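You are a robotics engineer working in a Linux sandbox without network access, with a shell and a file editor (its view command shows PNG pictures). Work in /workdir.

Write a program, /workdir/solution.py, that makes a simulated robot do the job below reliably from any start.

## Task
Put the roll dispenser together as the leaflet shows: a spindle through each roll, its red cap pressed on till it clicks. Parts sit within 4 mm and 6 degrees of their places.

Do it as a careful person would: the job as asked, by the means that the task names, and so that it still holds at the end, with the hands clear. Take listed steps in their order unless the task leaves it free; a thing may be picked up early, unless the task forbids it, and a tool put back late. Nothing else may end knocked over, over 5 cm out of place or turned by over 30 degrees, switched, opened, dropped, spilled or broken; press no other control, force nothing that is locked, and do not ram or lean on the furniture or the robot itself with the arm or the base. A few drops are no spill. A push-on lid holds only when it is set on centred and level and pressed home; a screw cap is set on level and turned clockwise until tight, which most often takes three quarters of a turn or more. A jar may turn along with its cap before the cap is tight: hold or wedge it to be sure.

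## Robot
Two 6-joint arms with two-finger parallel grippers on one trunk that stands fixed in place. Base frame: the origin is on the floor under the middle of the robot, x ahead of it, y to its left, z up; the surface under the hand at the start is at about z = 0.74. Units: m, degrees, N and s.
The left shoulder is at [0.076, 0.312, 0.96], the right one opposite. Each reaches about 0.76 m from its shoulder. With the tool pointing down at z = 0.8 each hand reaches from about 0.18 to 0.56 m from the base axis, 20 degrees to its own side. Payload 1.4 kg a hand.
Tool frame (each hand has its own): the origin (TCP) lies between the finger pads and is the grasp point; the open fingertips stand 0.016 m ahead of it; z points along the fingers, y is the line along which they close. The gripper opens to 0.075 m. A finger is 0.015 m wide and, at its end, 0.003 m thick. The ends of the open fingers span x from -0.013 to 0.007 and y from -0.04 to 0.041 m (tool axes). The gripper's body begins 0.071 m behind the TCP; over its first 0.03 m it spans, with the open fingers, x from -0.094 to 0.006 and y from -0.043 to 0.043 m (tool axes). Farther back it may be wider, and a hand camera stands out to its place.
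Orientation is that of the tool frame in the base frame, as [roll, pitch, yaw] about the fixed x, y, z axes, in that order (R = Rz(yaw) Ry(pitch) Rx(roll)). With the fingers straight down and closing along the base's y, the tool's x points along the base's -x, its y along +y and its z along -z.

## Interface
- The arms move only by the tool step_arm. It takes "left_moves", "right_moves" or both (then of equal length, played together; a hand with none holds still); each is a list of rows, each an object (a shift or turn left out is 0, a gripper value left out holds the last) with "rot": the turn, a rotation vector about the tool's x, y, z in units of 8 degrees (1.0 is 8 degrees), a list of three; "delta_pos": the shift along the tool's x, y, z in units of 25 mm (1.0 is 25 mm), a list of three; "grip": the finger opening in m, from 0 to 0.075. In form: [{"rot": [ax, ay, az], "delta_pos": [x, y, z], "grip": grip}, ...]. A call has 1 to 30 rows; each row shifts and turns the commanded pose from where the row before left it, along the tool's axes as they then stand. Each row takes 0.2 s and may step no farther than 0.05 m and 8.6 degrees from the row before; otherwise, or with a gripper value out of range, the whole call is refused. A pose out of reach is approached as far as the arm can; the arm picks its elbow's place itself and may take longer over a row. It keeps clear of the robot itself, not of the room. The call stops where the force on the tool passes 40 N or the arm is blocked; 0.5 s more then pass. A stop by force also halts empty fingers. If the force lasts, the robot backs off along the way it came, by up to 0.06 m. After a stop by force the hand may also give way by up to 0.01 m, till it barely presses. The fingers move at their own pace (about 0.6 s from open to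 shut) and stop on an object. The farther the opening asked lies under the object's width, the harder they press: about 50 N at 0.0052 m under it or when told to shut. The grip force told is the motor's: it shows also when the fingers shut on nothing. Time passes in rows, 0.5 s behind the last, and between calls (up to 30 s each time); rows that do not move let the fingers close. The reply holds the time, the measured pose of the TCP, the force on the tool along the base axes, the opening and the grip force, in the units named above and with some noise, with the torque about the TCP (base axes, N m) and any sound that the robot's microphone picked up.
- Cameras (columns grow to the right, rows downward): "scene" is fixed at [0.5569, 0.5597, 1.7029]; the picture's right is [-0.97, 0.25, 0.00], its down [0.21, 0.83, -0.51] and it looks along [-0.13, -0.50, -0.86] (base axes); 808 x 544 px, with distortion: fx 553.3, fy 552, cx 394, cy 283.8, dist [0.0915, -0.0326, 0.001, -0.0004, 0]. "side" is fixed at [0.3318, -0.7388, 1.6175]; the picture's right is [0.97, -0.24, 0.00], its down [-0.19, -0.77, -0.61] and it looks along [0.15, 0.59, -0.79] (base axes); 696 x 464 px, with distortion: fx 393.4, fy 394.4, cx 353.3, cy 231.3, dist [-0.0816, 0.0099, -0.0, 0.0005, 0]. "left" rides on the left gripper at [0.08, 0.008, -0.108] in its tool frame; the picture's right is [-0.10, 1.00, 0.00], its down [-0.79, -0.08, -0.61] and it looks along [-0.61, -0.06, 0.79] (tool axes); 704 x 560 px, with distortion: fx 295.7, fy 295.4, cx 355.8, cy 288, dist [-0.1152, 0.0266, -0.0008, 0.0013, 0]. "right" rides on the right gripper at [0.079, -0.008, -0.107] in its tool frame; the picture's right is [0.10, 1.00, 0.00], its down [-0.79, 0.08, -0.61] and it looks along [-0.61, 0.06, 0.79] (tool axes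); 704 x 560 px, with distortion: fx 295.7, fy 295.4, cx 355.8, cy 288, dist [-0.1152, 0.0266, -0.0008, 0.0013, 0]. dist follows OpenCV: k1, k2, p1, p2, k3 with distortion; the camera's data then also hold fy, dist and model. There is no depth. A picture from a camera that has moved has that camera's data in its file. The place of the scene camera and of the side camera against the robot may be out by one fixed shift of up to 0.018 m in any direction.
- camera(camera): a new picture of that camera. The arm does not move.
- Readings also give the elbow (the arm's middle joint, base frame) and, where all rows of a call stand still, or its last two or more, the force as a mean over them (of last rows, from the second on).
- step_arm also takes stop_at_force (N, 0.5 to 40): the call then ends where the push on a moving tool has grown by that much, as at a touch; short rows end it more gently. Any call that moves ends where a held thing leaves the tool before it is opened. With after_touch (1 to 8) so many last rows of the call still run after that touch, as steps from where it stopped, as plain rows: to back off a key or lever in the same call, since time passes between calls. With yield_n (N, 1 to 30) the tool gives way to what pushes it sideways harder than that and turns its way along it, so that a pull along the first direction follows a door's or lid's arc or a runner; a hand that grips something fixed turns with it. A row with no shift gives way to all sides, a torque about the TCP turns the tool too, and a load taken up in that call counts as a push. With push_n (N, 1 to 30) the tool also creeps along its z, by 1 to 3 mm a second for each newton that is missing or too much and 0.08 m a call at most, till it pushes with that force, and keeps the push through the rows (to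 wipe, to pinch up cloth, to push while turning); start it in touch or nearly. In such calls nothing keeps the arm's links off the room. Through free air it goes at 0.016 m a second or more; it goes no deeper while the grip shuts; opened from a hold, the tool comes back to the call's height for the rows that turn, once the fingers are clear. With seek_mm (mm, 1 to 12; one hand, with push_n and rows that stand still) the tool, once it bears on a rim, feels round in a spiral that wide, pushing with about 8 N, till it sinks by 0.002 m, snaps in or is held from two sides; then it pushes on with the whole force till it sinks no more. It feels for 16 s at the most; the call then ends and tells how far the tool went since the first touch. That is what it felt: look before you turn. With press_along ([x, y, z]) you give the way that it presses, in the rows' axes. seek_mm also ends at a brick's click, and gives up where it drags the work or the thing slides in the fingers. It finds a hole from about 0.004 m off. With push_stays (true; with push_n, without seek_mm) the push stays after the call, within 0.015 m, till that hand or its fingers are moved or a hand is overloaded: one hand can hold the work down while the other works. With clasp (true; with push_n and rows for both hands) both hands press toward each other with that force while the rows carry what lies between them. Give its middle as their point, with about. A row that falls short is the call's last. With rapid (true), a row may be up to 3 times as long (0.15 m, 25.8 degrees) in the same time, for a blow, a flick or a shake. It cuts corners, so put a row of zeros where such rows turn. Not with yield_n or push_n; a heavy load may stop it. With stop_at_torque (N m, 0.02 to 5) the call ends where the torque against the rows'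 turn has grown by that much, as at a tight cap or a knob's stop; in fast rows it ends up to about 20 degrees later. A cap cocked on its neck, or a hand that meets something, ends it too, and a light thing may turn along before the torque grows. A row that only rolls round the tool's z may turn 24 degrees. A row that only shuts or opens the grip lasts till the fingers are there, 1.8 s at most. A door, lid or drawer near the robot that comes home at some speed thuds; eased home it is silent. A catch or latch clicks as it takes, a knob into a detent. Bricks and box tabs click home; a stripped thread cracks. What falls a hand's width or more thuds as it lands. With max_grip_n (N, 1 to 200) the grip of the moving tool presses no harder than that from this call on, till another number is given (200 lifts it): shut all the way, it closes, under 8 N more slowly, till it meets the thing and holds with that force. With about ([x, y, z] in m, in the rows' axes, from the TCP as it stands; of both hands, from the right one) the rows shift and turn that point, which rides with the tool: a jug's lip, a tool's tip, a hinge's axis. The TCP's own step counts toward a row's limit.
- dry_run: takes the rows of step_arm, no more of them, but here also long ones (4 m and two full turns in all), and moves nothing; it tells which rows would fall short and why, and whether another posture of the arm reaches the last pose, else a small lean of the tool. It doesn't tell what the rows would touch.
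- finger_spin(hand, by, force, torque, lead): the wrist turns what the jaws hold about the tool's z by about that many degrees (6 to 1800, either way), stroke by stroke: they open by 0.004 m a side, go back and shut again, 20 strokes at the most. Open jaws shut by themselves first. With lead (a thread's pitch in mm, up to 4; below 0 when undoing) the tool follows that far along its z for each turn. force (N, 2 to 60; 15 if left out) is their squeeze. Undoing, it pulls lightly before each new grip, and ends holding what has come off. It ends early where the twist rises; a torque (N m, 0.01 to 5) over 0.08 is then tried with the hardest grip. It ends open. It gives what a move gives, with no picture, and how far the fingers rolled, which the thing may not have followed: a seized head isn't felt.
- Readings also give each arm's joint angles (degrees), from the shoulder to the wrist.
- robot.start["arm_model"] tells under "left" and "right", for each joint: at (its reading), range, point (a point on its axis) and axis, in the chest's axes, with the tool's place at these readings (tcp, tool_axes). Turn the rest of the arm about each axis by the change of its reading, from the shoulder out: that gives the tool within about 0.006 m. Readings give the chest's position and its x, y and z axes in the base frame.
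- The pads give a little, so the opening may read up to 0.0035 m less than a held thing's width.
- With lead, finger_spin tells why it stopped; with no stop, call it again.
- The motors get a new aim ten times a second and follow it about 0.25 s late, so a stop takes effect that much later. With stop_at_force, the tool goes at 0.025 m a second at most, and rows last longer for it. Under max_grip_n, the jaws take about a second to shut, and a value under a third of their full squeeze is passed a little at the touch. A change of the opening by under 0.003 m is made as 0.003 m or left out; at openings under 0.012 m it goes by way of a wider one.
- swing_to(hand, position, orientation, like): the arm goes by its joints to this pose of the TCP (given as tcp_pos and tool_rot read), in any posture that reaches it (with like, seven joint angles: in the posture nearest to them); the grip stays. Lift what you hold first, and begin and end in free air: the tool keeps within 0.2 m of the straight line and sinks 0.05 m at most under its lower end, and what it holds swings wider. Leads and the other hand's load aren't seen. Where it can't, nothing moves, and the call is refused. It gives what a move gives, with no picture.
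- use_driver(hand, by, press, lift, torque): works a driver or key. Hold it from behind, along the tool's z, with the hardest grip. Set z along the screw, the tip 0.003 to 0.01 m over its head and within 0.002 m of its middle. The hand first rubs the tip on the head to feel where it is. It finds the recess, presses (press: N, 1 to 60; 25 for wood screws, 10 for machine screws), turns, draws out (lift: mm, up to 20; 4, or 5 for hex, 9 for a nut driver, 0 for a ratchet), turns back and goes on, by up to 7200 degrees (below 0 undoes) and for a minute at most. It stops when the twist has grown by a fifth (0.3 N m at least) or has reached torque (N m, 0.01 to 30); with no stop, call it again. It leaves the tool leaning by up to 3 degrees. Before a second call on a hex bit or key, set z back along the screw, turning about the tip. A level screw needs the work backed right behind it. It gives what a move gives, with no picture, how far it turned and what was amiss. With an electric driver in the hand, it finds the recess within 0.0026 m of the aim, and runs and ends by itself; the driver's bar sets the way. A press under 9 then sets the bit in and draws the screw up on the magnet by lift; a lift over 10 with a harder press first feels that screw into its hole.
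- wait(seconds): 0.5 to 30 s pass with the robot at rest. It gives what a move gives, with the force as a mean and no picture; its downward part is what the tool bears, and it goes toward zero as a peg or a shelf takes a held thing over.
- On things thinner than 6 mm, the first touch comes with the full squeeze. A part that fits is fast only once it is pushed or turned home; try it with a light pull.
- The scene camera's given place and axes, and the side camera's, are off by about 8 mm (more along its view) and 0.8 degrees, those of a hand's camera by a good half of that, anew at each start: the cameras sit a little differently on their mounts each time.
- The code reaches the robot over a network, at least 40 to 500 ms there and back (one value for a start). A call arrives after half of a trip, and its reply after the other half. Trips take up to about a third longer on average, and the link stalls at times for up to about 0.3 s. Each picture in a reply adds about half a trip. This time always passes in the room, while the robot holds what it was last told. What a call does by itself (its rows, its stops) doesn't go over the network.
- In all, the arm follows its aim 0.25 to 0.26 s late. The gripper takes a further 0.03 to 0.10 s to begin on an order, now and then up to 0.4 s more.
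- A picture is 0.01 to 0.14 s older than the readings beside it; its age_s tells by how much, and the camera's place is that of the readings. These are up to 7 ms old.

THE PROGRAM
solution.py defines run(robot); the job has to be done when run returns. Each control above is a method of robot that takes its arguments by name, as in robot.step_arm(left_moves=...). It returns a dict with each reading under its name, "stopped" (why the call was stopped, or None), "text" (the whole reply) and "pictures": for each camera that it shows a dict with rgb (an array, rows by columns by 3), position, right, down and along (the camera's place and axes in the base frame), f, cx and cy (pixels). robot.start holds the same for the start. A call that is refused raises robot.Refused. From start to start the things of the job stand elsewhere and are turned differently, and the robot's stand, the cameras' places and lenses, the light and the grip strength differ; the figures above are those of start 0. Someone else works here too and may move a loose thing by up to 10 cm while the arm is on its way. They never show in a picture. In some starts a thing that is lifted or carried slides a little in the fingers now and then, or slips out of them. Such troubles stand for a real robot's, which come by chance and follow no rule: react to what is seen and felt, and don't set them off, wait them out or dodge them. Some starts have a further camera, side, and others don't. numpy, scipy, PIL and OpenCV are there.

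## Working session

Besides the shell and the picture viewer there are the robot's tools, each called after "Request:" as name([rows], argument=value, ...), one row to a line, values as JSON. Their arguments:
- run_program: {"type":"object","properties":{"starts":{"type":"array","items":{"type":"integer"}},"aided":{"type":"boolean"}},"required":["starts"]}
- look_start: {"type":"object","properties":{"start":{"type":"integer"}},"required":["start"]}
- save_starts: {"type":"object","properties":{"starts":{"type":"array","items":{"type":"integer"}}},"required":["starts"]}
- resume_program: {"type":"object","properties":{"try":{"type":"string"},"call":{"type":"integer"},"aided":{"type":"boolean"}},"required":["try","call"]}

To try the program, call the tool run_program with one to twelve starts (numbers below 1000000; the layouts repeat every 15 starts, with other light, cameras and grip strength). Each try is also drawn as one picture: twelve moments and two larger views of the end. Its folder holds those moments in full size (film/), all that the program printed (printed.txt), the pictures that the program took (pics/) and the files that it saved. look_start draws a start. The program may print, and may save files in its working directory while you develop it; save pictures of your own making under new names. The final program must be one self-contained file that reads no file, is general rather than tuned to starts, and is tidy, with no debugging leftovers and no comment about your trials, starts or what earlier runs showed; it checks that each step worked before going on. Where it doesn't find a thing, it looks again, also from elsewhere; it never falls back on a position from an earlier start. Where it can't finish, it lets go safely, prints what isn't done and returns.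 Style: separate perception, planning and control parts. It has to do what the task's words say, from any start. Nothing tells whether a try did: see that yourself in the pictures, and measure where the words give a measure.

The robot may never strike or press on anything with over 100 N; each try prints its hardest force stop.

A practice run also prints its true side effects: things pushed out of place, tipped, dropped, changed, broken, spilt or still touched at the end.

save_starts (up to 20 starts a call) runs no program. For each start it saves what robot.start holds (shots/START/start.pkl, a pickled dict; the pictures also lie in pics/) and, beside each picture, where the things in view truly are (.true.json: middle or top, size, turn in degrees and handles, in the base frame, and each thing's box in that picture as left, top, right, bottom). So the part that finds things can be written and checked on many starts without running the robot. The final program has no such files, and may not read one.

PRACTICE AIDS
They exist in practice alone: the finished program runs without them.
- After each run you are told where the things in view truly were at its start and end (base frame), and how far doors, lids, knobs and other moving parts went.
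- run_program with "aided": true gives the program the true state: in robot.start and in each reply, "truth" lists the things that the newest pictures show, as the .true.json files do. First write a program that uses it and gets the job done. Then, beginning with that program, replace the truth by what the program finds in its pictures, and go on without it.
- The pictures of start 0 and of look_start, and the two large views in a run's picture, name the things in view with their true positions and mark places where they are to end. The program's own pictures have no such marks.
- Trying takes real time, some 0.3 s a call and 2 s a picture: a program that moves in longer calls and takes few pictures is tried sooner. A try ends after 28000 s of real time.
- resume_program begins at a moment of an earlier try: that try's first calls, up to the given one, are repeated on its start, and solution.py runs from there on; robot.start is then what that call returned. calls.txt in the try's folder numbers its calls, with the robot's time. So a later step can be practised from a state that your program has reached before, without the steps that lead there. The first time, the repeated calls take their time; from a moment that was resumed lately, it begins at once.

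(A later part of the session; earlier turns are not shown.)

```bash
cd /workdir; sed -n 1,302p src/h_work.py
```

```text
# ======================================================================================
# Planning: how each part is held, and where it goes
# ======================================================================================
SPINDLE_STOP, SPINDLE_HOME, SPINDLE_START, CAP_HOME, CAP_START = 0.002, 0.004, 0.258, -0.127, -0.152
BAR_SEAT = pose((0, PEG_ROW, PLATE_TOP + 0.011))
ABOVE = 0.05
# How far the fingers open where a part sits among the others on the frame.
ROLL_RELEASE, END_RELEASE, BAR_RELEASE = 0.053, 0.042, 0.026
Hold = namedtuple('Hold', 'width opening force')
HOLDS = {'frame': Hold(0.008, 0.03, 200), 'bar': Hold(0.02, 0.036, 200),
         **dict.fromkeys(ROLLS, Hold(0.044, 0.058, 20)), **dict.fromkeys(SPINDLES + CAPS, Hold(0.027, 0.044, 200))}


def end_grasps(side, table):
    """Grasps of a knob or cap in which the fingers point toward the frame but stay off its wall."""
    poses = [grasp_pose(side * along * MM, side * pitch * DEG, flip, 0.006) for along, pitch, flip, _ in table]
    return Grasps(np.array(poses), np.array(table)[:, 3])


def wall_grasps():
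    """The frame is drawn by the tooth of a wall that is nearest to its middle."""
    grasps = grasps_of([0], range(-30, 31, 10), 0.0)
    teeth = [pose((side * 0.109, -0.008, 0.04), turn(EZ * np.pi / 2)) for side in (1, -1)]
    return Grasps(np.vstack([tooth @ grasps.poses for tooth in teeth]), np.tile(grasps.costs, 2))


KNOB_GRASPS = end_grasps(1, [(125.5, 25, 0, 0), (130, 33, 1, 0.3), (124.5, 16, 0, 0.2), (128, 40, 1, 0.6),
                             (124, 6, 0, 0.5), (124.5, -5, 0, 0.9), (126.5, 33, 0, 1)])
CAP_GRASPS = end_grasps(-1, [(2, 33, 1, 0), (6, 33, 0, 0.3), (1.5, 22, 1, 0.3), (4, 40, 0, 0.6),
                             (1.5, 10, 1, 0.7), (1.5, -2, 1, 1.2), (2.5, 42, 1, 1.3)])
# The hands and grasps that fit a part, and the wider choice of grasps that serves to shift it.
FITTING = {'frame': (HANDS, wall_grasps()), 'bar': (HANDS, grasps_of((-25, 0, 25), range(-27, 28, 9), 0.012)),
           **dict.fromkeys(ROLLS, (HANDS, grasps_of(range(-30, 31, 15), range(-36, 37, 9), 0.008))),
           **dict.fromkeys(SPINDLES, (['right'], KNOB_GRASPS)), **dict.fromkeys(CAPS, (['left'], CAP_GRASPS))}
SHIFTING = {'bar': grasps_of(range(-80, 81, 20), range(-45, 46, 9), 0.009, 40),
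            **dict.fromkeys(ROLLS, grasps_of(range(-80, 81, 20), range(-45, 46, 9), 0.008)),
            **dict.fromkeys(SPINDLES, grasps_of([123], range(-36, 37, 9), 0.006, 200)),
            **dict.fromkeys(CAPS, grasps_of([0], range(-45, 46, 9), 0.006))}
# A cap on end and the bar on its side are set down aslant, so that they topple as the fingers open. The bar is
# held by its very top and pressed onto its edge, for it would roll back over a fingertip that is in between.
Tipping = namedtuple('Tipping', 'grasps tilt opening press')
CAP_TIPPING = Tipping(grasps_of([0], (-60, -55, -50, 50, 55, 60), 0.006), EY * 27 * DEG, 0.036, 0.002)
TIPPING = {'bar': Tipping(grasps_of((-25, 0, 25), range(-27, 28, 9), 0.017), EX * 61 * DEG, 0.026, 0.008),
           **dict.fromkeys(CAPS, CAP_TIPPING)}


def spindle_pose(cradle, x, knob_up, tip_up):
    """A spindle's pose in the frame's own axes, with its two ends so much above a cradle's axis."""
    slope = (knob_up - tip_up) / (KNOB_FACE + SPINDLE_HALF)
    return on_axis(cradle, x, tip_up + slope * SPINDLE_HALF) @ spun(EY * -slope)


def with_tip_moved(spindle, shift):
    """A spindle's pose, swung about its knob."""
    knob = apply(spindle, EX * KNOB_FACE)
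    return pose(knob) @ spun(np.cross(shift, EX) / (KNOB_FACE + SPINDLE_HALF)) @ pose(-knob) @ spindle


def is_upset(belief, name):
    """Whether a cap stands on end, or the bar lies on its side."""
    return name in TIPPING and belief.parent[name] is None and abs(belief.pose(name)[2, int(name == 'bar')]) > 0.75


def pick_station(belief, name):
    """Where a thing lies now; the bar can be taken a little askew, as the jaws then square it."""
    most_lean = 0 if name == 'frame' else 18 if name == 'bar' else 180 if is_upset(belief, name) else 42
    cramped = name in ROLLS and (belief.parent[name] == 'frame' or name in belief.fallen)
    opening = ROLL_RELEASE if cramped else HOLDS[name].opening
    lifts = (0,) if most_lean == 0 else (0, 3, 6, 9) if name in ROLLS else (0, 3, 6) if name == 'bar' else (0, 2, 4)
    return round_station([[levelled(belief.pose(name))]], [0], opening, (), most_lean, lifts)


def seat_station(belief, name, seat):
    """A roll or the bar is lowered onto its seat in the frame, either way round, unless it is upset."""
    places = [belief.pose('frame') @ seat @ way_round for way_round in BOTH_WAYS]
    opening, most_lean = (BAR_RELEASE, 0) if name == 'bar' else (ROLL_RELEASE, 42)
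    costs = np.full(2, np.inf if is_upset(belief, name) else 0)
    return round_station([[T, shifted(T, EZ * ABOVE)] for T in places], costs, opening, (name,), most_lean)


# A spindle's way, from home back to where it sets out: its x, and how far its tip rides above the axis.
# The tip enters the near slot high, sinks to its bottom to meet the roll's core, and rises for the far slot.
LANE_STOPS = np.array([(4, 0.5), (13, 4), (22, 5.5), (41, 5.5), (110, 3), (170, 1), (213, -1),
                       (227, -2), (239, -2.5), (239, 8.5), (258, 8.5)]) * MM
Lane = namedtuple('Lane', 'home past_far_slot in_far_slot before_far_slot deep midway '
                          'entered at_core sunk in_slot start raised')


def lane_station(belief, name, cradle):
    """The poses of that way, followed by some in between; the knob rides high where it has to."""
    frame, rows, costs = belief.pose('frame'), [], []
    space = Space(belief, 'right', (name, 'frame', *ROLLS))
    for rise in (0, 1, 2):
        knob_ups = np.interp(LANE_STOPS[:, 0], (0.01, 0.04, 0.16), (0.001, 0.002 + 0.002 * rise, 0.002 + 0.007 * rise))
        row = [frame @ spindle_pose(cradle, x, knob_up, tip_up) for (x, tip_up), knob_up in zip(LANE_STOPS, knob_ups)]
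        between = [T for pair in zip(row, row[1:]) for T in line_of_poses(*pair, 0.016)[:-1]]
        rows.append([*row, shifted(row[-1], EZ * 0.035), *between])
        gap = space.gaps(rows[-1], thing_skin(belief.shapes[name])).min()
        costs.append(0.3 * rise + narrowness(gap) + 1.5 * ramp(gap, 14 * MM, 4 * MM))
    return round_station(rows, costs, END_RELEASE, (name,), 30)


def cap_station(belief, name, cradle):
    stops = (CAP_HOME, 0), (CAP_START, 0), (CAP_START, 0.03)
    places = [belief.pose('frame') @ on_axis(cradle, x, up) for x, up in stops]
    return round_station([places], [0], END_RELEASE, (name, belief.seated(SPINDLES, cradle)), 30)


def plan_hook(belief, name):
    """A hand, and the two poses between which its shut fingers draw a thing nearer."""
    T, (half, radius, _) = levelled(belief.pose(name)), belief.shapes[name].high / MM
    if T[:2, 1] @ (T[:2, 3] - shoulder('left' if T[1, 3] > 0 else 'right')[:2]) < 0:
        T = T @ HALF_TURN
    alongs = (-70, 0, 70) if half > 70 else [0]
    table = lattice(alongs, radius + np.arange(8, 33, 4), (-6, -2, 2, 5), range(20, 56, 5), (0, 15, 165, 180, 195, 345))
    poses = [pose(np.array([x, y, z]) * MM) @ pose(R=turn(EX * lean * DEG) @ turn(EZ * spin * DEG) @ TOOL_DOWN)
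             @ pose(EZ * -0.016) for x, y, z, lean, spin in table]
    clear = Space(belief, 'right').hand_gaps(T @ poses, 0.0, far=0.008) > 2 * MM
    grasps = Grasps(np.array(poses)[clear], (table[:, 1] / 20 + table[:, 2] / 4 + table[:, 3] / 30)[clear])
    row = [T @ pose(EY * -way) for way in (0, 0.04, 0.075)]
    choice = choose_grasp(belief, HANDS, grasps, [Station(np.array([row]), np.zeros(1), 0.0, (name,))])
    return choice and (choice.hand, row[0] @ choice.grasp, row[-1] @ choice.grasp)


# ======================================================================================
# Planning: room to work in
# ======================================================================================
# Areas in the frame's own axes (middle, half size): under the frame, at the spindles' way in,
# along all of their lane, and where the caps are pressed on.
FOOTPRINT = (0.0, 0.0), (0.113, 0.104)
GATE = (0.143, 0.016), (0.03, 0.088)
LANE = (0.265, 0.016), (0.152, 0.088)
CAP_SIDE = (-0.185, 0.016), (0.075, 0.088)
LEANS = (-22, -11, 0, 11, 22)
Slide = namedtuple('Slide', 'cost way in_the_way')


def outside(areas, sites, points):
    """How far points stay outside the areas of a frame at one site or at many."""
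    local = (points[..., :2] - sites[..., None, :2, 3]) @ sites[..., :2, :2]
    return np.min([(np.abs(local - middle) - half).max(-1) for middle, half in areas], 0)


def inside_table(belief, points):
    low, high = belief.table_top
    return np.minimum(points[..., :2] - low, high - points[..., :2]).min(-1)


def ground_plan(belief, names):
    skins = [apply(belief.pose(name), thing_skin(belief.shapes[name])) for name in names]
    points = np.vstack([*skins, np.zeros((1, 3))])
    points = points[points[:, 2] < TABLE + 0.12]
    return points[np.unique(np.round(points[:, :2] / 0.012), axis=0, return_index=True)[1]]


def lying_about(belief, names):
    return [name for name in names if belief.knows(name) and belief.parent[name] is None]


def fixtures(belief):
    """What stays where it is: the leaflet, the rest and the spindles on it."""
    return lying_about(belief, ('leaflet', 'rest')) + belief.children('rest')


def frame_gaps(belief, sites, names):
    """How far the things stay from a frame at each of the sites."""
    return outside([FOOTPRINT], sites, ground_plan(belief, names)).min(-1)


def edge_gaps(belief, sites):
    """How far its corners stay inside the table's edge and in front of the robot's platform."""
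    corners = lattice((-1, 1), (-1, 1), [0]) * (*FOOTPRINT[1], 0)
    corners = np.swapaxes(sites[..., :3, :3] @ corners.T + sites[..., :3, 3:], -1, -2)
    return np.minimum(inside_table(belief, corners) + 0.025, corners[..., 0] - 0.165).min(-1)


def in_lanes(belief, sites, name):
    """Whether a thing lies where the spindles or the caps come in."""
    return (outside([LANE, CAP_SIDE], sites, ground_plan(belief, [name])).min(-1) < 0.015) & (name not in ROLLS)


def loose_things(belief):
    return lying_about(belief, (*ROLLS, *SPINDLES, *CAPS, 'bar'))


def rooms_along(belief, hands, rows, grasps, leans=LEANS):
    """The joints' least room along rows of poses, for each hand and grasp, at the lean that suits it best."""
    tools = np.array([[spun(EX * lean * DEG) @ grasp for grasp in grasps] for lean in leans])
    slant = 18 * DEG * (1 + tools[:, :, 2, 2])
    return np.concatenate([(belief.joints_for(hand, rows[..., None, None, :, :] @ tools)[1].min(-3) - slant).max(-2)
                           for hand in hands], -1)


def fitting_rooms(belief, name, sites):
    """The same for fitting a part: by site of the frame, by cradle that it may go to, and by hand and grasp."""
    if name in SPINDLES + CAPS:
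        stops = [(x, 0.01) for x in ((CAP_HOME, CAP_START) if name in CAPS else (SPINDLE_HOME, 0.09, 0.18))]
        stops += [(SPINDLE_START + 0.01, 0.04)] * (name in SPINDLES)
        rows = [[on_axis(cradle, x, up) for x, up in stops] for cradle in (0, 2)]
    else:
        seat = BAR_SEAT if name == 'bar' else on_axis(ROLLS.index(name))
        rows = [[seat, shifted(seat, EZ * HOVER)]]
    hands, grasps = FITTING[name]
    leans = LEANS if name in SPINDLES + CAPS else [0]
    return rooms_along(belief, hands, sites[:, None, None] @ rows, usual_grasps(grasps), leans)


def work_costs(belief, sites):
    """How near to their limits the joints come at each site of the frame, and how many parts need two grasps."""
    rooms, costs = [], np.zeros(len(sites))
    for names in (SPINDLES, CAPS, ['bar'], ROLLS[:1]):
        hands, grasps = FITTING[names[0]]
        fits = fitting_rooms(belief, names[0], sites)
        rooms.append(fits.max(2).min(1))
        for name in filter(belief.knows, names):
            picks = rooms_along(belief, hands, belief.pose(name)[None], usual_grasps(grasps))
            costs += 0.8 * ramp(np.minimum(fits, picks).max(2), 7 * DEG, 0).mean(1)
    room = np.min(rooms, 0)
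    return np.where(room > DEG, costs + 4 * ramp(room, 14 * DEG, DEG) ** 2, np.inf)


def site_costs(belief, sites):
    """What speaks against doing the job at each site: the table's edge, fixtures, and the arms' reach."""
    fixed = ground_plan(belief, fixtures(belief))
    gap, gate, lane = (outside(areas, sites, fixed).min(1) for areas in ([FOOTPRINT], [GATE, CAP_SIDE], [LANE]))
    gap = np.minimum(gap, edge_gaps(belief, sites))
    costs = 3 * ramp(gap, 0.045, 0.015) ** 2 + 3 * ramp(gate, 0.05, 0.0) ** 2 + ramp(lane, 0.025, 0.0)
    costs[(gap < 0.015) | (gate < 0)] = np.inf
    for batch in np.array_split(np.flatnonzero(np.isfinite(costs)), 10):
        costs[batch] += work_costs(belief, sites[batch])
    return costs + 0.3 * sum(in_lanes(belief, sites, name) for name in loose_things(belief))


def plan_slide(belief, site):
    """The best way to slide the frame to a site, round a corner if need be, and what has to be shifted first."""
    start = belief.pose('frame')
    short = wrap(heading(site) - heading(start))
    angles = [short] + [short - np.copysign(2 * np.pi, short)] * bool(abs(short) > 120 * DEG)
    table = lattice(*[np.arange(-3, 4) * 0.035] * 2, (0.05, 0.5, 0.95), angles)
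    corners = np.c_[(start[:2, 3] + site[:2, 3]) / 2 + table[:, :2], table[:, 2] * table[:, 3]]
    ends = np.c_[np.tile(site[:2, 3], (len(table), 1)), table[:, 3]]
    states = np.concatenate([np.linspace(np.r_[start[:2, 3], 0], corners, 11), np.linspace(corners, ends, 11)[1:]])
    ways = flat_pose(states[..., 0], states[..., 1], TABLE, heading(start) + states[..., 2])

    def judged(gaps, least):
        return (gaps < min(gaps[0, 0] - 3 * MM, least)).any(0), 2 * (ramp(gaps, 0.035, 0.01) ** 2).mean(0)
    blocked, costs = judged(np.minimum(frame_gaps(belief, ways, fixtures(belief)), edge_gaps(belief, ways)), 0.014)
    costs += np.where(blocked, np.inf, 1.5 * norm(np.diff(states, axis=0) * (1, 1, 0.1), axis=2).sum(0))
    hits = {}
    for name in loose_things(belief):
        hits[name], tight = judged(frame_gaps(belief, ways, [name]), 0.02)
        costs += np.where(hits[name], 0.7, tight)
    best = np.argmin(costs)
    return Slide(costs[best], ways[:, best], [name for name in hits if hits[name][best]])


def slide_station(slide):
    """All of a slide or, where no one grasp can follow it that far, its first part."""
    rows = [slide.way[np.linspace(last, 0, 21).round().astype(int)] for last in (20, 15, 11, 7)]
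    costs = np.array([0, 3, 3.5, 4]) + (0 if np.isfinite(slide.cost) else np.inf)
    return Station(np.array(rows), costs, HOLDS['frame'].opening, ('frame', *slide.in_the_way))


def choose_site(belief):
    """Where the frame had best stand, so that one hand can work at each of its ends."""
    now = belief.pose('frame')
    x, y, yaw = lattice(range(320, 531, 15), range(-260, 381, 20), range(-120, -59, 6)).T
    sites = np.vstack([[now], flat_pose(x * MM, y * MM, TABLE, yaw * DEG)])
    costs = site_costs(belief, sites)
    guesses = costs + 1.5 * norm(sites[:, :2, 3] - now[:2, 3], axis=1)
    guesses += 0.7 * sum(frame_gaps(belief, sites, [name]) < 0.02 for name in loose_things(belief))
    tried, best = [], (costs[0] - 0.4, now)
    for k in np.argsort(guesses):
        if guesses[k] >= best[0] or len(tried) > 15:
            break
        if all(norm(sites[k, :2, 3] - place) > 0.025 for place in tried):
            tried.append(sites[k, :2, 3])
            slide = plan_slide(belief, sites[k])
            stations = [pick_station(belief, 'frame')._replace(skip=slide.in_the_way), slide_station(slide)]
            if costs[k] + slide.cost < best[0] and choose_grasp(belief, *FITTING['frame'], stations):
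                best = costs[k] + slide.cost, sites[k]
    return best[1]


def free_spots(belief, name, sites):
    """Poses of a thing on the table that are clear of the work at the frame's sites, and their room."""
    shape = belief.shapes[name]
    x, y, yaw = lattice(range(250, 581, 30), range(-600, 601, 30), range(0, 360, 30)).T
    spots = flat_pose(x * MM, y * MM, 0, yaw * DEG) @ stance(name)
    axis = spots[:, None, :3, 3] + spots[:, None, :3, 0] * np.linspace(shape.low[0], shape.high[0], 9)[:, None]
    others = [other for other in belief.known() if other != name and belief.parent[other] not in HANDS]
    taken = cKDTree(ground_plan(belief, others)[:, :2])
    gaps = [taken.query(axis[..., :2])[0], inside_table(belief, axis) - 0.01, axis[..., 0] - 0.18]
    gaps += [outside([FOOTPRINT], site, axis) - 0.015 for site in sites]
    for area, parts in ((LANE, SPINDLES), (GATE, CAPS), (CAP_SIDE, CAPS)):
        if name not in ROLLS and any(belief.parent.get(part) != 'frame' for part in parts):
            gaps.append(outside([area], sites[-1], axis))
    gap = np.min(gaps, (0, 2)) - shape.high[1]
    return spots[gap > 0.024], gap[gap > 0.024]


def spot_station(belief, name, sites, targets=()):
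```

```bash
cd /workdir; cat src/k_job.py
```

```text
# ======================================================================================
# The job
# ======================================================================================
MOST_STEPS, MOST_FAILURES = 70, 6
# How far a part may lie off its place: at first, and in the end. The part of the frame's weight that a hand bears.
WELL_PLACED, JUST_PLACED, FRAME_SHARE = 2.5 * MM, 3.2 * MM, 7.5
# The forces that press a cap on, and the share of them that bears down to keep the spindle in its slots.
PRESSES, HARD_PRESSES, PRESS_DIP = (4, 8, 12, 16, 19, 22, 25, 28, 31), (32, 36, 40), 0.22
# Drawn back this far, a spindle leaves too little of its tip for the cap; and this far, it leaves the far slot.
TIP_TOO_SHORT, TIP_INSIDE = 11 * MM, 20 * MM
SPINDLE_ENDS = ((-SPINDLE_HALF, 0, 0), (KNOB_FACE, 0, 0))
BAR_AIMS = np.array([(0, 0), (0, 0), (2, 0), (-2, 0), (1, 1.8), (-1, -1.8), (-1, 1.8), (1, -1.8)]) * MM
# The bar is a little higher than it is wide, which the jaws' opening shows.
BAR_ON_ITS_SIDE = 0.0204
Step = namedtuple('Step', 'title work')


class Job(Handler):
    """Does the leaflet's steps in their order, always the first one that isn't done."""

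    def __init__(self, robot):
        super().__init__(robot)
        self.site, self.adjusted = None, dict.fromkeys(ROLLS + SPINDLES, 0)

    def open_steps(self):
        belief = self.belief
        lost = [name for name in ('frame', 'rest', *belief.fallen) if not belief.knows(name)]
        steps = [Step(f'finding the {name}', functools.partial(self.find, name)) for name in lost]
        if not self.frame_is_placed():
            steps.append(Step('setting up the frame', self.place_frame))
        for cradle, name in enumerate(ROLLS):
            if not belief.seated([name], cradle):
                steps.append(Step(f'laying in the {name}', functools.partial(self.seat_roll, cradle)))
            steps += self.adjustments(cradle, WELL_PLACED, most_tries=3)
        for names, work in ((SPINDLES, self.fit_spindle), (CAPS, self.fit_cap)):
            steps += [Step(f'fitting {name}', work) for name in names[3 - len(self.open_cradles(names)):]]
        if belief.parent.get('bar') != 'frame':
            steps.append(Step('fitting the guide bar', self.fit_bar))
        return steps + [step for cradle in range(3) for step in self.adjustments(cradle, JUST_PLACED)]

    def off_place(self, cradle, limit):
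        """The roll or the spindle of a cradle, where it lies farther than this from its place along the axis."""
        belief = self.belief
        roll, spindle = belief.seated([ROLLS[cradle]], cradle), belief.seated(SPINDLES, cradle)
        return ([roll] * bool(roll and abs(belief.local[roll][0, 3]) > limit)
                + [spindle] * bool(spindle and belief.local[spindle][0, 3] > SPINDLE_HOME + max(limit, 3 * MM)))

    def adjustments(self, cradle, limit, most_tries=np.inf):
        return [Step(f'bringing the {name} to its place', functools.partial(self.adjust, name, cradle))
                for name in self.off_place(cradle, limit) if self.adjusted[name] < most_tries]

    def open_cradles(self, names):
        return [cradle for cradle in range(3) if not self.belief.seated(names, cradle)]

    def unfitted(self, names):
        """Those of the things that aren't in the frame yet; it looks for one if it knows of none."""
        names = [name for name in names if self.belief.parent.get(name) != 'frame']
        if not names:
            raise Trouble('a part sits in the wrong place on the frame')
        if not any(map(self.belief.knows, names)):
            self.find(names[0])
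        return [name for name in names if self.belief.knows(name)]

    def run(self):
        failures, checked = Counter(), False
        self.attempt(self.begin)
        for _ in range(MOST_STEPS):
            steps = self.open_steps()
            step = steps[0] if steps else Step('the last look', self.inspect)
            if checked and not steps or failures[step.title] >= MOST_FAILURES:
                break
            worked = self.attempt(step.work)
            if not worked:
                failures[step.title] += 1
                self.clear_hands()
                self.attempt(self.take_stock)
            checked = worked and not steps
        self.clear_hands()
        left = dict.fromkeys(step.title for step in self.open_steps())
        print('Not done: ' + ', '.join(left) if left else 'The dispenser is put together.')

    @staticmethod
    def attempt(work, *arguments):
        """Returns whether the work went through; no fault may end the program with the hands in the work."""
        try:
            work(*arguments)
            return True
        except Exception as trouble:
            print(f'Setback: {trouble}')
            return False

    def begin(self):
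        for camera in (*self.fixed_cameras, *HANDS):
            picture = self.robot.start['pictures'][camera]
            self.eyes.see(camera, picture, self.arms.reading(camera) if camera in HANDS else None)
        self.look_from_afar()
        self.survey()
        self.look_from_afar()
        self.need('frame', 'rest', *ROLLS, 'bar', *CAPS)

    def inspect(self):
        self.look_over(self.belief.pose('frame')[:3, 3])
        self.look_from_afar()

    def take_stock(self):
        """After a setback; whatever has fallen then needs a near look."""
        for camera in self.fixed_cameras:
            self.look(camera)
        for name in self.belief.fallen:
            self.belief.forget(name)

    def clear_hands(self):
        """Lets go of what is only held fast, lays down what is carried, and takes the hands out of the way."""
        hands = sorted(HANDS, key=lambda hand: bool(self.belief.load(hand)))
        for action, hand in itertools.product((self.empty_hand, self.park), hands):
            self.attempt(action, hand)

    def empty_hand(self, hand):
        belief, name = self.belief, self.belief.load(hand)
        self.arms.exert({hand: NO_PUSH})
        if name and name != 'frame' and belief.knows('frame'):
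            try:
                return self.lay_down(hand, spot_station(belief, name, [belief.pose('frame')]))
            except Trouble:
                name = belief.load(hand)
        if name:
            self.set_down_here(hand, name)
        if name or belief.pose(hand)[2, 3] < TABLE + 0.075:
            self.let_go(hand, float(np.clip(belief.opening[hand] + 0.012, END_RELEASE, OPEN)))
        return None

    def set_down_here(self, hand, name):
        """Lowers the load till it touches what is under it."""
        drop = self.belief.pose(name)[2, 3] - stance(name)[2, 3]
        self.belief.let_fall(name)
        with contextlib.suppress(Trouble):
            self.arms.sink(hand, drop)

    def in_frame(self, name):
        return self.belief.relative(name, 'frame')[0]

    def fix_to_frame(self, name, place):
        self.belief.put(name, 'frame', place, spread((2.5, 1, 1), 0.6))

    def line_up(self, hand, place, camera, points, sag=0.0):
        """Brings the load, which may sag in the fingers by some degrees, to a place on the frame by sight."""
        belief, checked = self.belief, False
        for _ in range(4):
            self.go(hand, self.tool_at(hand, place), beside_other=camera != hand)
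            load = belief.load(hand)
            belief.loosen(load, sag ** 2 * grip_play(belief.local[load], (1, 0.1, 0.5), (0.1, 1, 0.25)))
            if not self.look(camera, ['frame']) & {'frame', *belief.children('frame')} and not checked:
                self.find('frame')
                checked = True
            self.need('frame')
            if self.load_miss(hand, place, points) < 0.008:
                return self.settle_load(hand, place, 1.5 * MM, points)
        raise Trouble(f'the {belief.load(hand)} does not line up with the frame')

    def tool_at(self, hand, place):
        return self.tool_for(hand, self.belief.pose('frame') @ place)

    def load_miss(self, hand, place, points=((0, 0, 0),)):
        """How far the worst of these points of the load is from where the place on the frame would have it."""
        return norm(apply(self.in_frame(self.belief.load(hand)), points) - apply(place, points), axis=1).max()

    def settle_load(self, hand, place, tolerance, points=((0, 0, 0),)):
        held = apply(self.belief.local[self.belief.load(hand)], points)
        self.arms.settle(hand, self.tool_at(hand, place), tolerance, held)

    def feel_for(self, hand, across, is_in):
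        """Rubs a load that bears on a rim round in ever wider circles, till it is in."""
        for radius in (2.5 * MM, 4.5 * MM):
            if not is_in():
                tool, angles = self.belief.pose(hand), np.arange(13) * np.pi / 6
                circle = np.c_[np.cos(angles), np.sin(angles)] @ self.belief.pose('frame')[:3, across].T * radius
                self.arms.line(hand, *(shifted(tool, shift) for shift in circle), tool, speed=0.025)

    def route_on_frame(self, hand, station):
        return inverse(self.belief.pose('frame')) @ self.route(hand, station)

    # ---- the frame ----
    def frame_is_placed(self):
        if self.site is None or not self.belief.knows('frame'):
            return False
        twist = twist_between(self.site, self.belief.pose('frame'))
        return bool(self.belief.children('frame')) or norm(twist[:2]) < 0.03 and abs(twist[5]) < 8 * DEG

    def place_frame(self):
        """Brings the frame nearer to its site, or shifts a thing that is in its way."""
        belief = self.belief
        if self.site is None:
            self.site = belief.pose('frame') if belief.children('frame') else choose_site(belief)
            return
        slide = plan_slide(belief, self.site)
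        if slide.in_the_way:
            self.shift(slide.in_the_way[0], slide.way)
            return
        hand = self.take('frame', *FITTING['frame'], lambda: [slide_station(plan_slide(belief, self.site))])
        slide = plan_slide(belief, self.site)
        grasp = hand and belief.relative(hand, 'frame')[0]
        choice = hand and not slide.in_the_way and keep_grasp(belief, hand, grasp, [slide_station(slide)])
        if not choice:
            self.site = None
            raise Trouble('the frame cannot be slid to its site')
        self.slide_frame(hand, slide_station(slide).places[choice.picks[0], ::-1])

    def slide_frame(self, hand, way):
        """The hand bears most of the weight, while the far edge stays on the table."""
        belief, arms = self.belief, self.arms
        belief.grasped('frame', hand)
        local = belief.local['frame']
        tools = way @ inverse(local)
        arms.exert({hand: Push(EZ * FRAME_SHARE, local[:3, 3] * (0, 0.55, 0))})
        arms.line(hand, *shifted(tools, EZ * 0.003), speed=0.06)
        arms.settle(hand, shifted(tools[-1], EZ * 0.003), 4 * MM, TOOL_POINTS)
        arms.exert({hand: NO_PUSH})
        arms.line(hand, flat_pose(0, 0, tools[-1, 2, 3] - belief.pose(hand)[2, 3], 0) @ belief.pose(hand), ease=True)
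        belief.laid_down('frame')
        self.let_go(hand, HOLDS['frame'].opening)
        self.confirm(hand, 'frame')

    # ---- the rolls ----
    def seat_roll(self, cradle):
        belief, arms, name = self.belief, self.arms, ROLLS[cradle]

        def station():
            return seat_station(belief, name, on_axis(cradle, up=0.002))
        hand = self.fetch(name, lambda: [station()])
        seat, above = self.route_on_frame(hand, station())
        self.line_up(hand, above, hand, ((-0.1, 0, 0), (0.1, 0, 0)))
        for height, speed in ((0.022, 0.06), (0.008, 0.05), (-0.002, 0.04)):
            arms.line(hand, self.tool_at(hand, shifted(seat, EZ * height)), speed=speed)
            if self.load_miss(hand, shifted(seat, EZ * height), ((-0.1, 0, 0), (0.1, 0, 0))) > 9 * MM:
                arms.line(hand, self.tool_at(hand, above))
                raise Trouble(f'the {name} does not go down into its cradle')
        self.leave(hand, name, cradle)

    def leave(self, hand, name, cradle):
        """Lets go of a roll or a spindle that lies in its cradle."""
        x = self.in_frame(name)[0, 3]
        self.fix_to_frame(name, on_axis(cradle, x if name in ROLLS else max(x, SPINDLE_STOP)))
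        self.let_go(hand, ROLL_RELEASE if name in ROLLS else END_RELEASE)
        self.confirm(hand, name)

    def adjust(self, name, cradle):
        """Moves a roll or a spindle along its cradle."""
        belief = self.belief
        self.adjusted[name] += 1
        if name in SPINDLES and belief.local[name][0, 3] > TIP_INSIDE:
            self.refit_spindle(name, cradle)
        elif hand := self.take(name, *FITTING[name], lambda: []):
            way = belief.pose('frame')[:3, 0] * ((0.0 if name in ROLLS else SPINDLE_STOP) - belief.local[name][0, 3])
            belief.grasped(name, hand)
            tool = shifted(belief.pose(hand), way + EZ * 0.5 * MM)
            self.arms.line(hand, tool, speed=0.02)
            self.arms.settle(hand, tool, 1 * MM if name in ROLLS else 2 * MM)
            self.leave(hand, name, cradle)
        if name in self.off_place(cradle, JUST_PLACED):
            raise Trouble(f'the {name} is not at its place yet')

    # ---- the spindles ----
    def choose_part(self, names, station):
        """The part and the cradle that go together most easily; where none do, it makes room."""
        belief = self.belief
        for _ in range(4):
            parts = self.unfitted(names)
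            pairs = list(itertools.product(parts, self.open_cradles(names)))
            choices = [choose_grasp(belief, *FITTING[name], [pick_station(belief, name), station(belief, name, cradle)])
                       for name, cradle in pairs]
            if any(choices):
                return min(zip(choices, pairs), key=lambda entry: entry[0].cost if entry[0] else np.inf)[1]
            frame = belief.pose('frame')
            movable = loose_things(belief) + belief.children('rest')
            blocking = [name for name in movable if in_lanes(belief, frame, name)]
            targets = [station(belief, parts[0], cradle) for cradle in self.open_cradles(names)]
            targets = [target for target in targets if choose_grasp(belief, *FITTING[parts[0]], [target])]
            if targets:
                self.shift(parts[0], [frame], targets[:1])
            elif blocking:
                self.shift(blocking[0], [frame])
        raise Trouble(f'the {names[0].split()[0]}s cannot be brought to the frame')

    def fit_spindle(self):
        belief = self.belief
        name, cradle = self.choose_part(SPINDLES, lane_station)
        self.fetch(name, lambda: [lane_station(belief, name, cradle)])
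        self.thread(name, cradle)

    def refit_spindle(self, name, cradle):
        if self.take(name, *FITTING[name], lambda: [lane_station(self.belief, name, cradle)]):
            self.belief.grasped(name, 'right')
            self.draw_out(self.lane(name, cradle))
            self.thread(name, cradle)

    def lane(self, name, cradle):
        return Lane(*self.route_on_frame('right', lane_station(self.belief, name, cradle))[:len(Lane._fields)])

    def thread(self, name, cradle):
        """Puts the spindle in the right hand through the walls' slots and its roll."""
        belief = self.belief
        for azimuth, aside in ((0, 0), (15, 0), (-15, 0), (0, 2.5), (0, -2.5)):
            lane, through = self.lane(name, cradle), False
            self.aim_spindle(lane, azimuth)
            try:
                through = self.enter(Lane(*(with_tip_moved(T, EY * aside * MM) for T in lane))) and self.push_home(lane)
            finally:
                if not through and belief.load('right'):
                    self.draw_out(lane)
            if through:
                belief.loosen(ROLLS[cradle], spread((3, 0, 0), 0))
                belief.loosen('frame', lying(2, 0.7))
                return self.leave('right', name, cradle)
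        raise Trouble('the spindle does not go through its roll')

    def aim_spindle(self, lane, azimuth):
        """The left hand's camera finds the tip from the caps' side, then across its last view, till two views agree."""
        belief, name = self.belief, self.belief.load('right')

        def rays(azimuths, tilts):
            return downward(heading(belief.pose('frame')) + np.array(azimuths) * DEG, tilts)
        if not (self.watch_tip(lane, rays((azimuth - 10, azimuth, azimuth + 10), (48, 55, 62)))
                or self.watch_tip(lane, rays(range(-40, 41, 20), (40, 50, 60, 68)))):
            raise Trouble('the left hand finds no place to watch from')
        self.line_up('right', lane.raised, 'left', SPINDLE_ENDS, sag=4)
        for _ in range(3):
            tip = apply(belief.local[name], SPINDLE_ENDS[0])
            last = unit(apply(belief.pose('right'), tip) - belief.pose('camera left')[:3, 3])
            others = rays(range(-90, 91, 15), (12, 24, 36, 48))
            if self.watch_tip(lane, others[others @ last < np.cos(27 * DEG)]):
                self.line_up('right', lane.raised, 'left', SPINDLE_ENDS)
            if norm(apply(belief.local[name], SPINDLE_ENDS[0]) - tip) < 6 * MM:
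                break

    def watch_tip(self, lane, rays):
        """Returns whether the left hand found a view along one of the rays, clear of the right hand's way."""
        belief = self.belief
        points = [*apply(lane.raised, SPINDLE_ENDS), *lattice((0, WALL), CRADLES, [AXIS_HEIGHT])]
        places = lane.home, lane.before_far_slot, lane.deep, lane.midway, lane.raised
        targets, tools = apply(belief.pose('frame'), points), [self.tool_at('right', place) for place in places]
        postures = belief.joints_for('right', [*tools, backed(tools[0], HOVER), belief.pose('right')])[0]
        view = plan_view(belief, ['left'], targets, rays, (0.22, 0.26, 0.3), postures)
        if view:
            self.go(*view, OPEN, beside_other=True)
        return view is not None

    def slide(self, place, speed=0.025, most_lag=4.5 * MM):
        """Moves the spindle; returns whether it got there. Where its tip bumps, the hand lags and nods."""
        try:
            self.arms.line('right', self.tool_at('right', place), speed=speed)
        except Crowded:
            self.park('left')
            self.arms.line('right', self.tool_at('right', place), speed=speed)
        tip, knob = apply(self.in_frame(self.belief.load('right')), SPINDLE_ENDS) - apply(place, SPINDLE_ENDS)
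        return knob[0] < most_lag and abs(tip[1]) < 8 * MM and tip[2] > -8 * MM

    def enter(self, lane):
        """Returns whether the tip went through the near wall and along the roll's core."""
        self.slide(lane.start, 0.05)
        self.settle_load('right', lane.start, 1.5 * MM, SPINDLE_ENDS)
        return (all(map(self.slide, (lane.in_slot, lane.sunk, lane.at_core, lane.entered)))
                and all(self.slide(place, 0.06, 8 * MM) for place in (lane.midway, lane.deep, lane.before_far_slot)))

    def push_home(self, lane):
        """Returns whether the tip found the far slot; where it bumps, it backs off and aims a little aside."""
        for aside, up in ((0, 0), (0, 4), (3.5, 2), (-3.5, 2), (0, 8), (0, -4)):
            before, *steps = (with_tip_moved(place, np.array([0, aside, up]) * MM) for place in lane[3:0:-1])
            self.settle_load('right', before, 2 * MM, SPINDLE_ENDS)
            if all(map(self.slide, steps)):
                self.slide(shifted(lane.home, EX * (SPINDLE_STOP - SPINDLE_HOME - 0.002)))
                return True
            self.arms.line('right', self.tool_at('right', lane.before_far_slot), speed=0.04, ease=True)
            self.look('left')
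        return False

    def draw_out(self, lane):
        x = self.in_frame(self.belief.load('right'))[0, 3]
        places = [place for place in lane[:-2] if place[0, 3] > x] + [lane.start, lane.raised]
        self.arms.line('right', *(self.tool_at('right', place) for place in places), speed=0.06, ease=True)

    # ---- the caps ----
    def fit_cap(self):
        belief = self.belief
        for name in self.unfitted(CAPS):
            self.tell_mouth(name)
        name, cradle = self.choose_part(CAPS, cap_station)
        spindle = belief.seated(SPINDLES, cradle)
        self.fetch(name, lambda: [cap_station(belief, name, cradle)])
        if self.in_frame(name)[0, 3] > CAP_START:
            self.go('left', self.tool_at('left', self.route_on_frame('left', cap_station(belief, name, cradle))[-1]))
        self.hold_knob(spindle)
        clicked = self.press_cap(name, cradle, spindle)
        self.let_go('right', END_RELEASE)
        belief.loosen('frame', lying(6, 2))
        if not clicked:
            belief.mouth_votes[name] = 0.0
            raise Trouble('the cap does not click on')
        self.confirm('left', name)

    def hold_knob(self, spindle):
        """The right hand holds the spindle against the push."""
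        belief = self.belief
        ready = self.approach(spindle, lambda _: any_grasp(belief, *FITTING[spindle], [pick_station(belief, spindle)]))
        if ready is None:
            raise Trouble('the right hand cannot reach the knob')
        if self.in_frame(spindle)[0, 3] > TIP_TOO_SHORT:
            raise Trouble(f'the {spindle} does not stand out far enough for its cap')
        self.close_in(*ready, spindle)
        belief.loosen(spindle, spread((1, 0.7, 0.7), 0.3))

    def press_cap(self, name, cradle, spindle):
        """Returns whether the cap clicked on; the left hand has then let go of it."""
        belief, arms = self.belief, self.arms
        home, start, above = self.route_on_frame('left', cap_station(belief, name, cradle))
        self.go('left', self.tool_at('left', above), beside_other=True)
        for aside, up in ((0, 0), (0, 0), (0, 3), (0, -3), (3, 0), (-3, 0)):
            arms.line('left', self.tool_at('left', start), speed=0.05, ease=True)
            seen = self.look('left', ['frame'])
            if name not in seen or not seen & {'frame', *belief.children('frame')}:
                break
            x = self.in_frame(spindle)[0, 3]
            tip = on_axis(cradle, x - SPINDLE_HALF)[:3, 3] + np.array([0, aside, up]) * MM
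            near, on = (pose(tip + EX * way, home[:3, :3]) for way in (-CAP_HALF - 0.006, -0.001))
            arms.line('left', self.tool_at('left', near), speed=0.03)
            self.settle_load('left', near, 0.8 * MM)
            if self.push_on(name, on):
                self.fix_to_frame(name, on_axis(cradle, x + CAP_HOME - SPINDLE_HOME))
                self.let_go('left', END_RELEASE)
                return True
            arms.line('left', self.tool_at('left', start), speed=0.05, ease=True)
            arms.drop_stale_lead('left')
            arms.line('left', self.tool_at('left', start), self.tool_at('left', above), speed=0.05)
        arms.line('left', self.tool_at('left', above), speed=0.05)
        return False

    def push_on(self, name, place):
        """Slides the cap onto the tip and presses ever harder; returns whether it clicked.

        The robot keeps up only so much of a push, so the last resort is a short sharp one.
        """
        belief, arms = self.belief, self.arms
        clicks, knob, axis = arms.clicks, belief.pose('right')[:3, 3], belief.pose('frame')[:3, 0]

        def shortfall():
            return place[0, 3] - self.in_frame(name)[0, 3] + (belief.pose('right')[:3, 3] - knob) @ axis

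        def pushes(force):
            return {'left': Push((axis - EZ * PRESS_DIP) * force, belief.local[name][:3, 3]),
                    'right': Push((-axis - EZ * PRESS_DIP) * force, np.zeros(3))}

        def press(*forces):
            if shortfall() < 6.5 * MM:
                for force in forces:
                    if arms.clicks > clicks or arms.exert(pushes(force), sharply=force in HARD_PRESSES):
                        break
                arms.relax()
            return arms.clicks > clicks

        def most(forces, is_possible):
            return max((force for force in forces if is_possible(pushes(force))), default=forces[0])
        arms.line('left', self.tool_at('left', place), speed=0.02)
        self.feel_for('left', [1, 2], lambda: shortfall() < 4.5 * MM)
        return press(*PRESSES) or press(most(PRESSES, arms.can_keep), most(HARD_PRESSES, arms.have_room))

    # ---- the guide bar ----
    def fit_bar(self):
        belief = self.belief
        hand = self.fetch('bar', lambda: [seat_station(belief, 'bar', BAR_SEAT)])
        if belief.opening[hand] > BAR_ON_ITS_SIDE:
            raise Trouble('the guide bar was taken by the wrong faces')
        seat, above = self.route_on_frame(hand, seat_station(belief, 'bar', BAR_SEAT))
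        self.line_up(hand, above, hand, BAR_HOLES)
        try:
            if not any(self.lower_bar(hand, seat, aim) for aim in BAR_AIMS):
                raise Trouble('the guide bar does not go onto its pegs')
        except Trouble:
            if belief.load(hand):
                self.arms.line(hand, self.tool_at(hand, above), ease=True)
            raise
        self.fix_to_frame('bar', BAR_SEAT)
        self.let_go(hand, BAR_RELEASE)
        self.confirm(hand, 'bar')

    def lower_bar(self, hand, seat, aim):
        """Returns whether the bar, aimed this far beside its seat, went down over the pegs."""
        arms = self.arms

        def height():
            return apply(self.in_frame('bar'), BAR_HOLES)[:, 2].max() - seat[2, 3]
        near, over = (shifted(seat, (*aim, PEG_LENGTH + gap)) for gap in (8 * MM, 3 * MM))
        arms.line(hand, self.tool_at(hand, near), speed=0.05, ease=True)
        self.look(hand)
        arms.line(hand, self.tool_at(hand, over), speed=0.03)
        self.settle_load(hand, over, 0.8 * MM, BAR_HOLES)
        holes = apply(self.belief.local['bar'], BAR_HOLES)
        if not arms.sink(hand, height() - 0.4 * PEG_LENGTH, holes):
            entered = max(height() - 2.5 * MM, 0.6 * PEG_LENGTH)
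            self.feel_for(hand, [0, 1], lambda: height() < entered)
            if height() > entered:
                return False
        arms.sink(hand, height() + 2 * MM, holes)
        self.look(hand)
        return height() < 7 * MM
```

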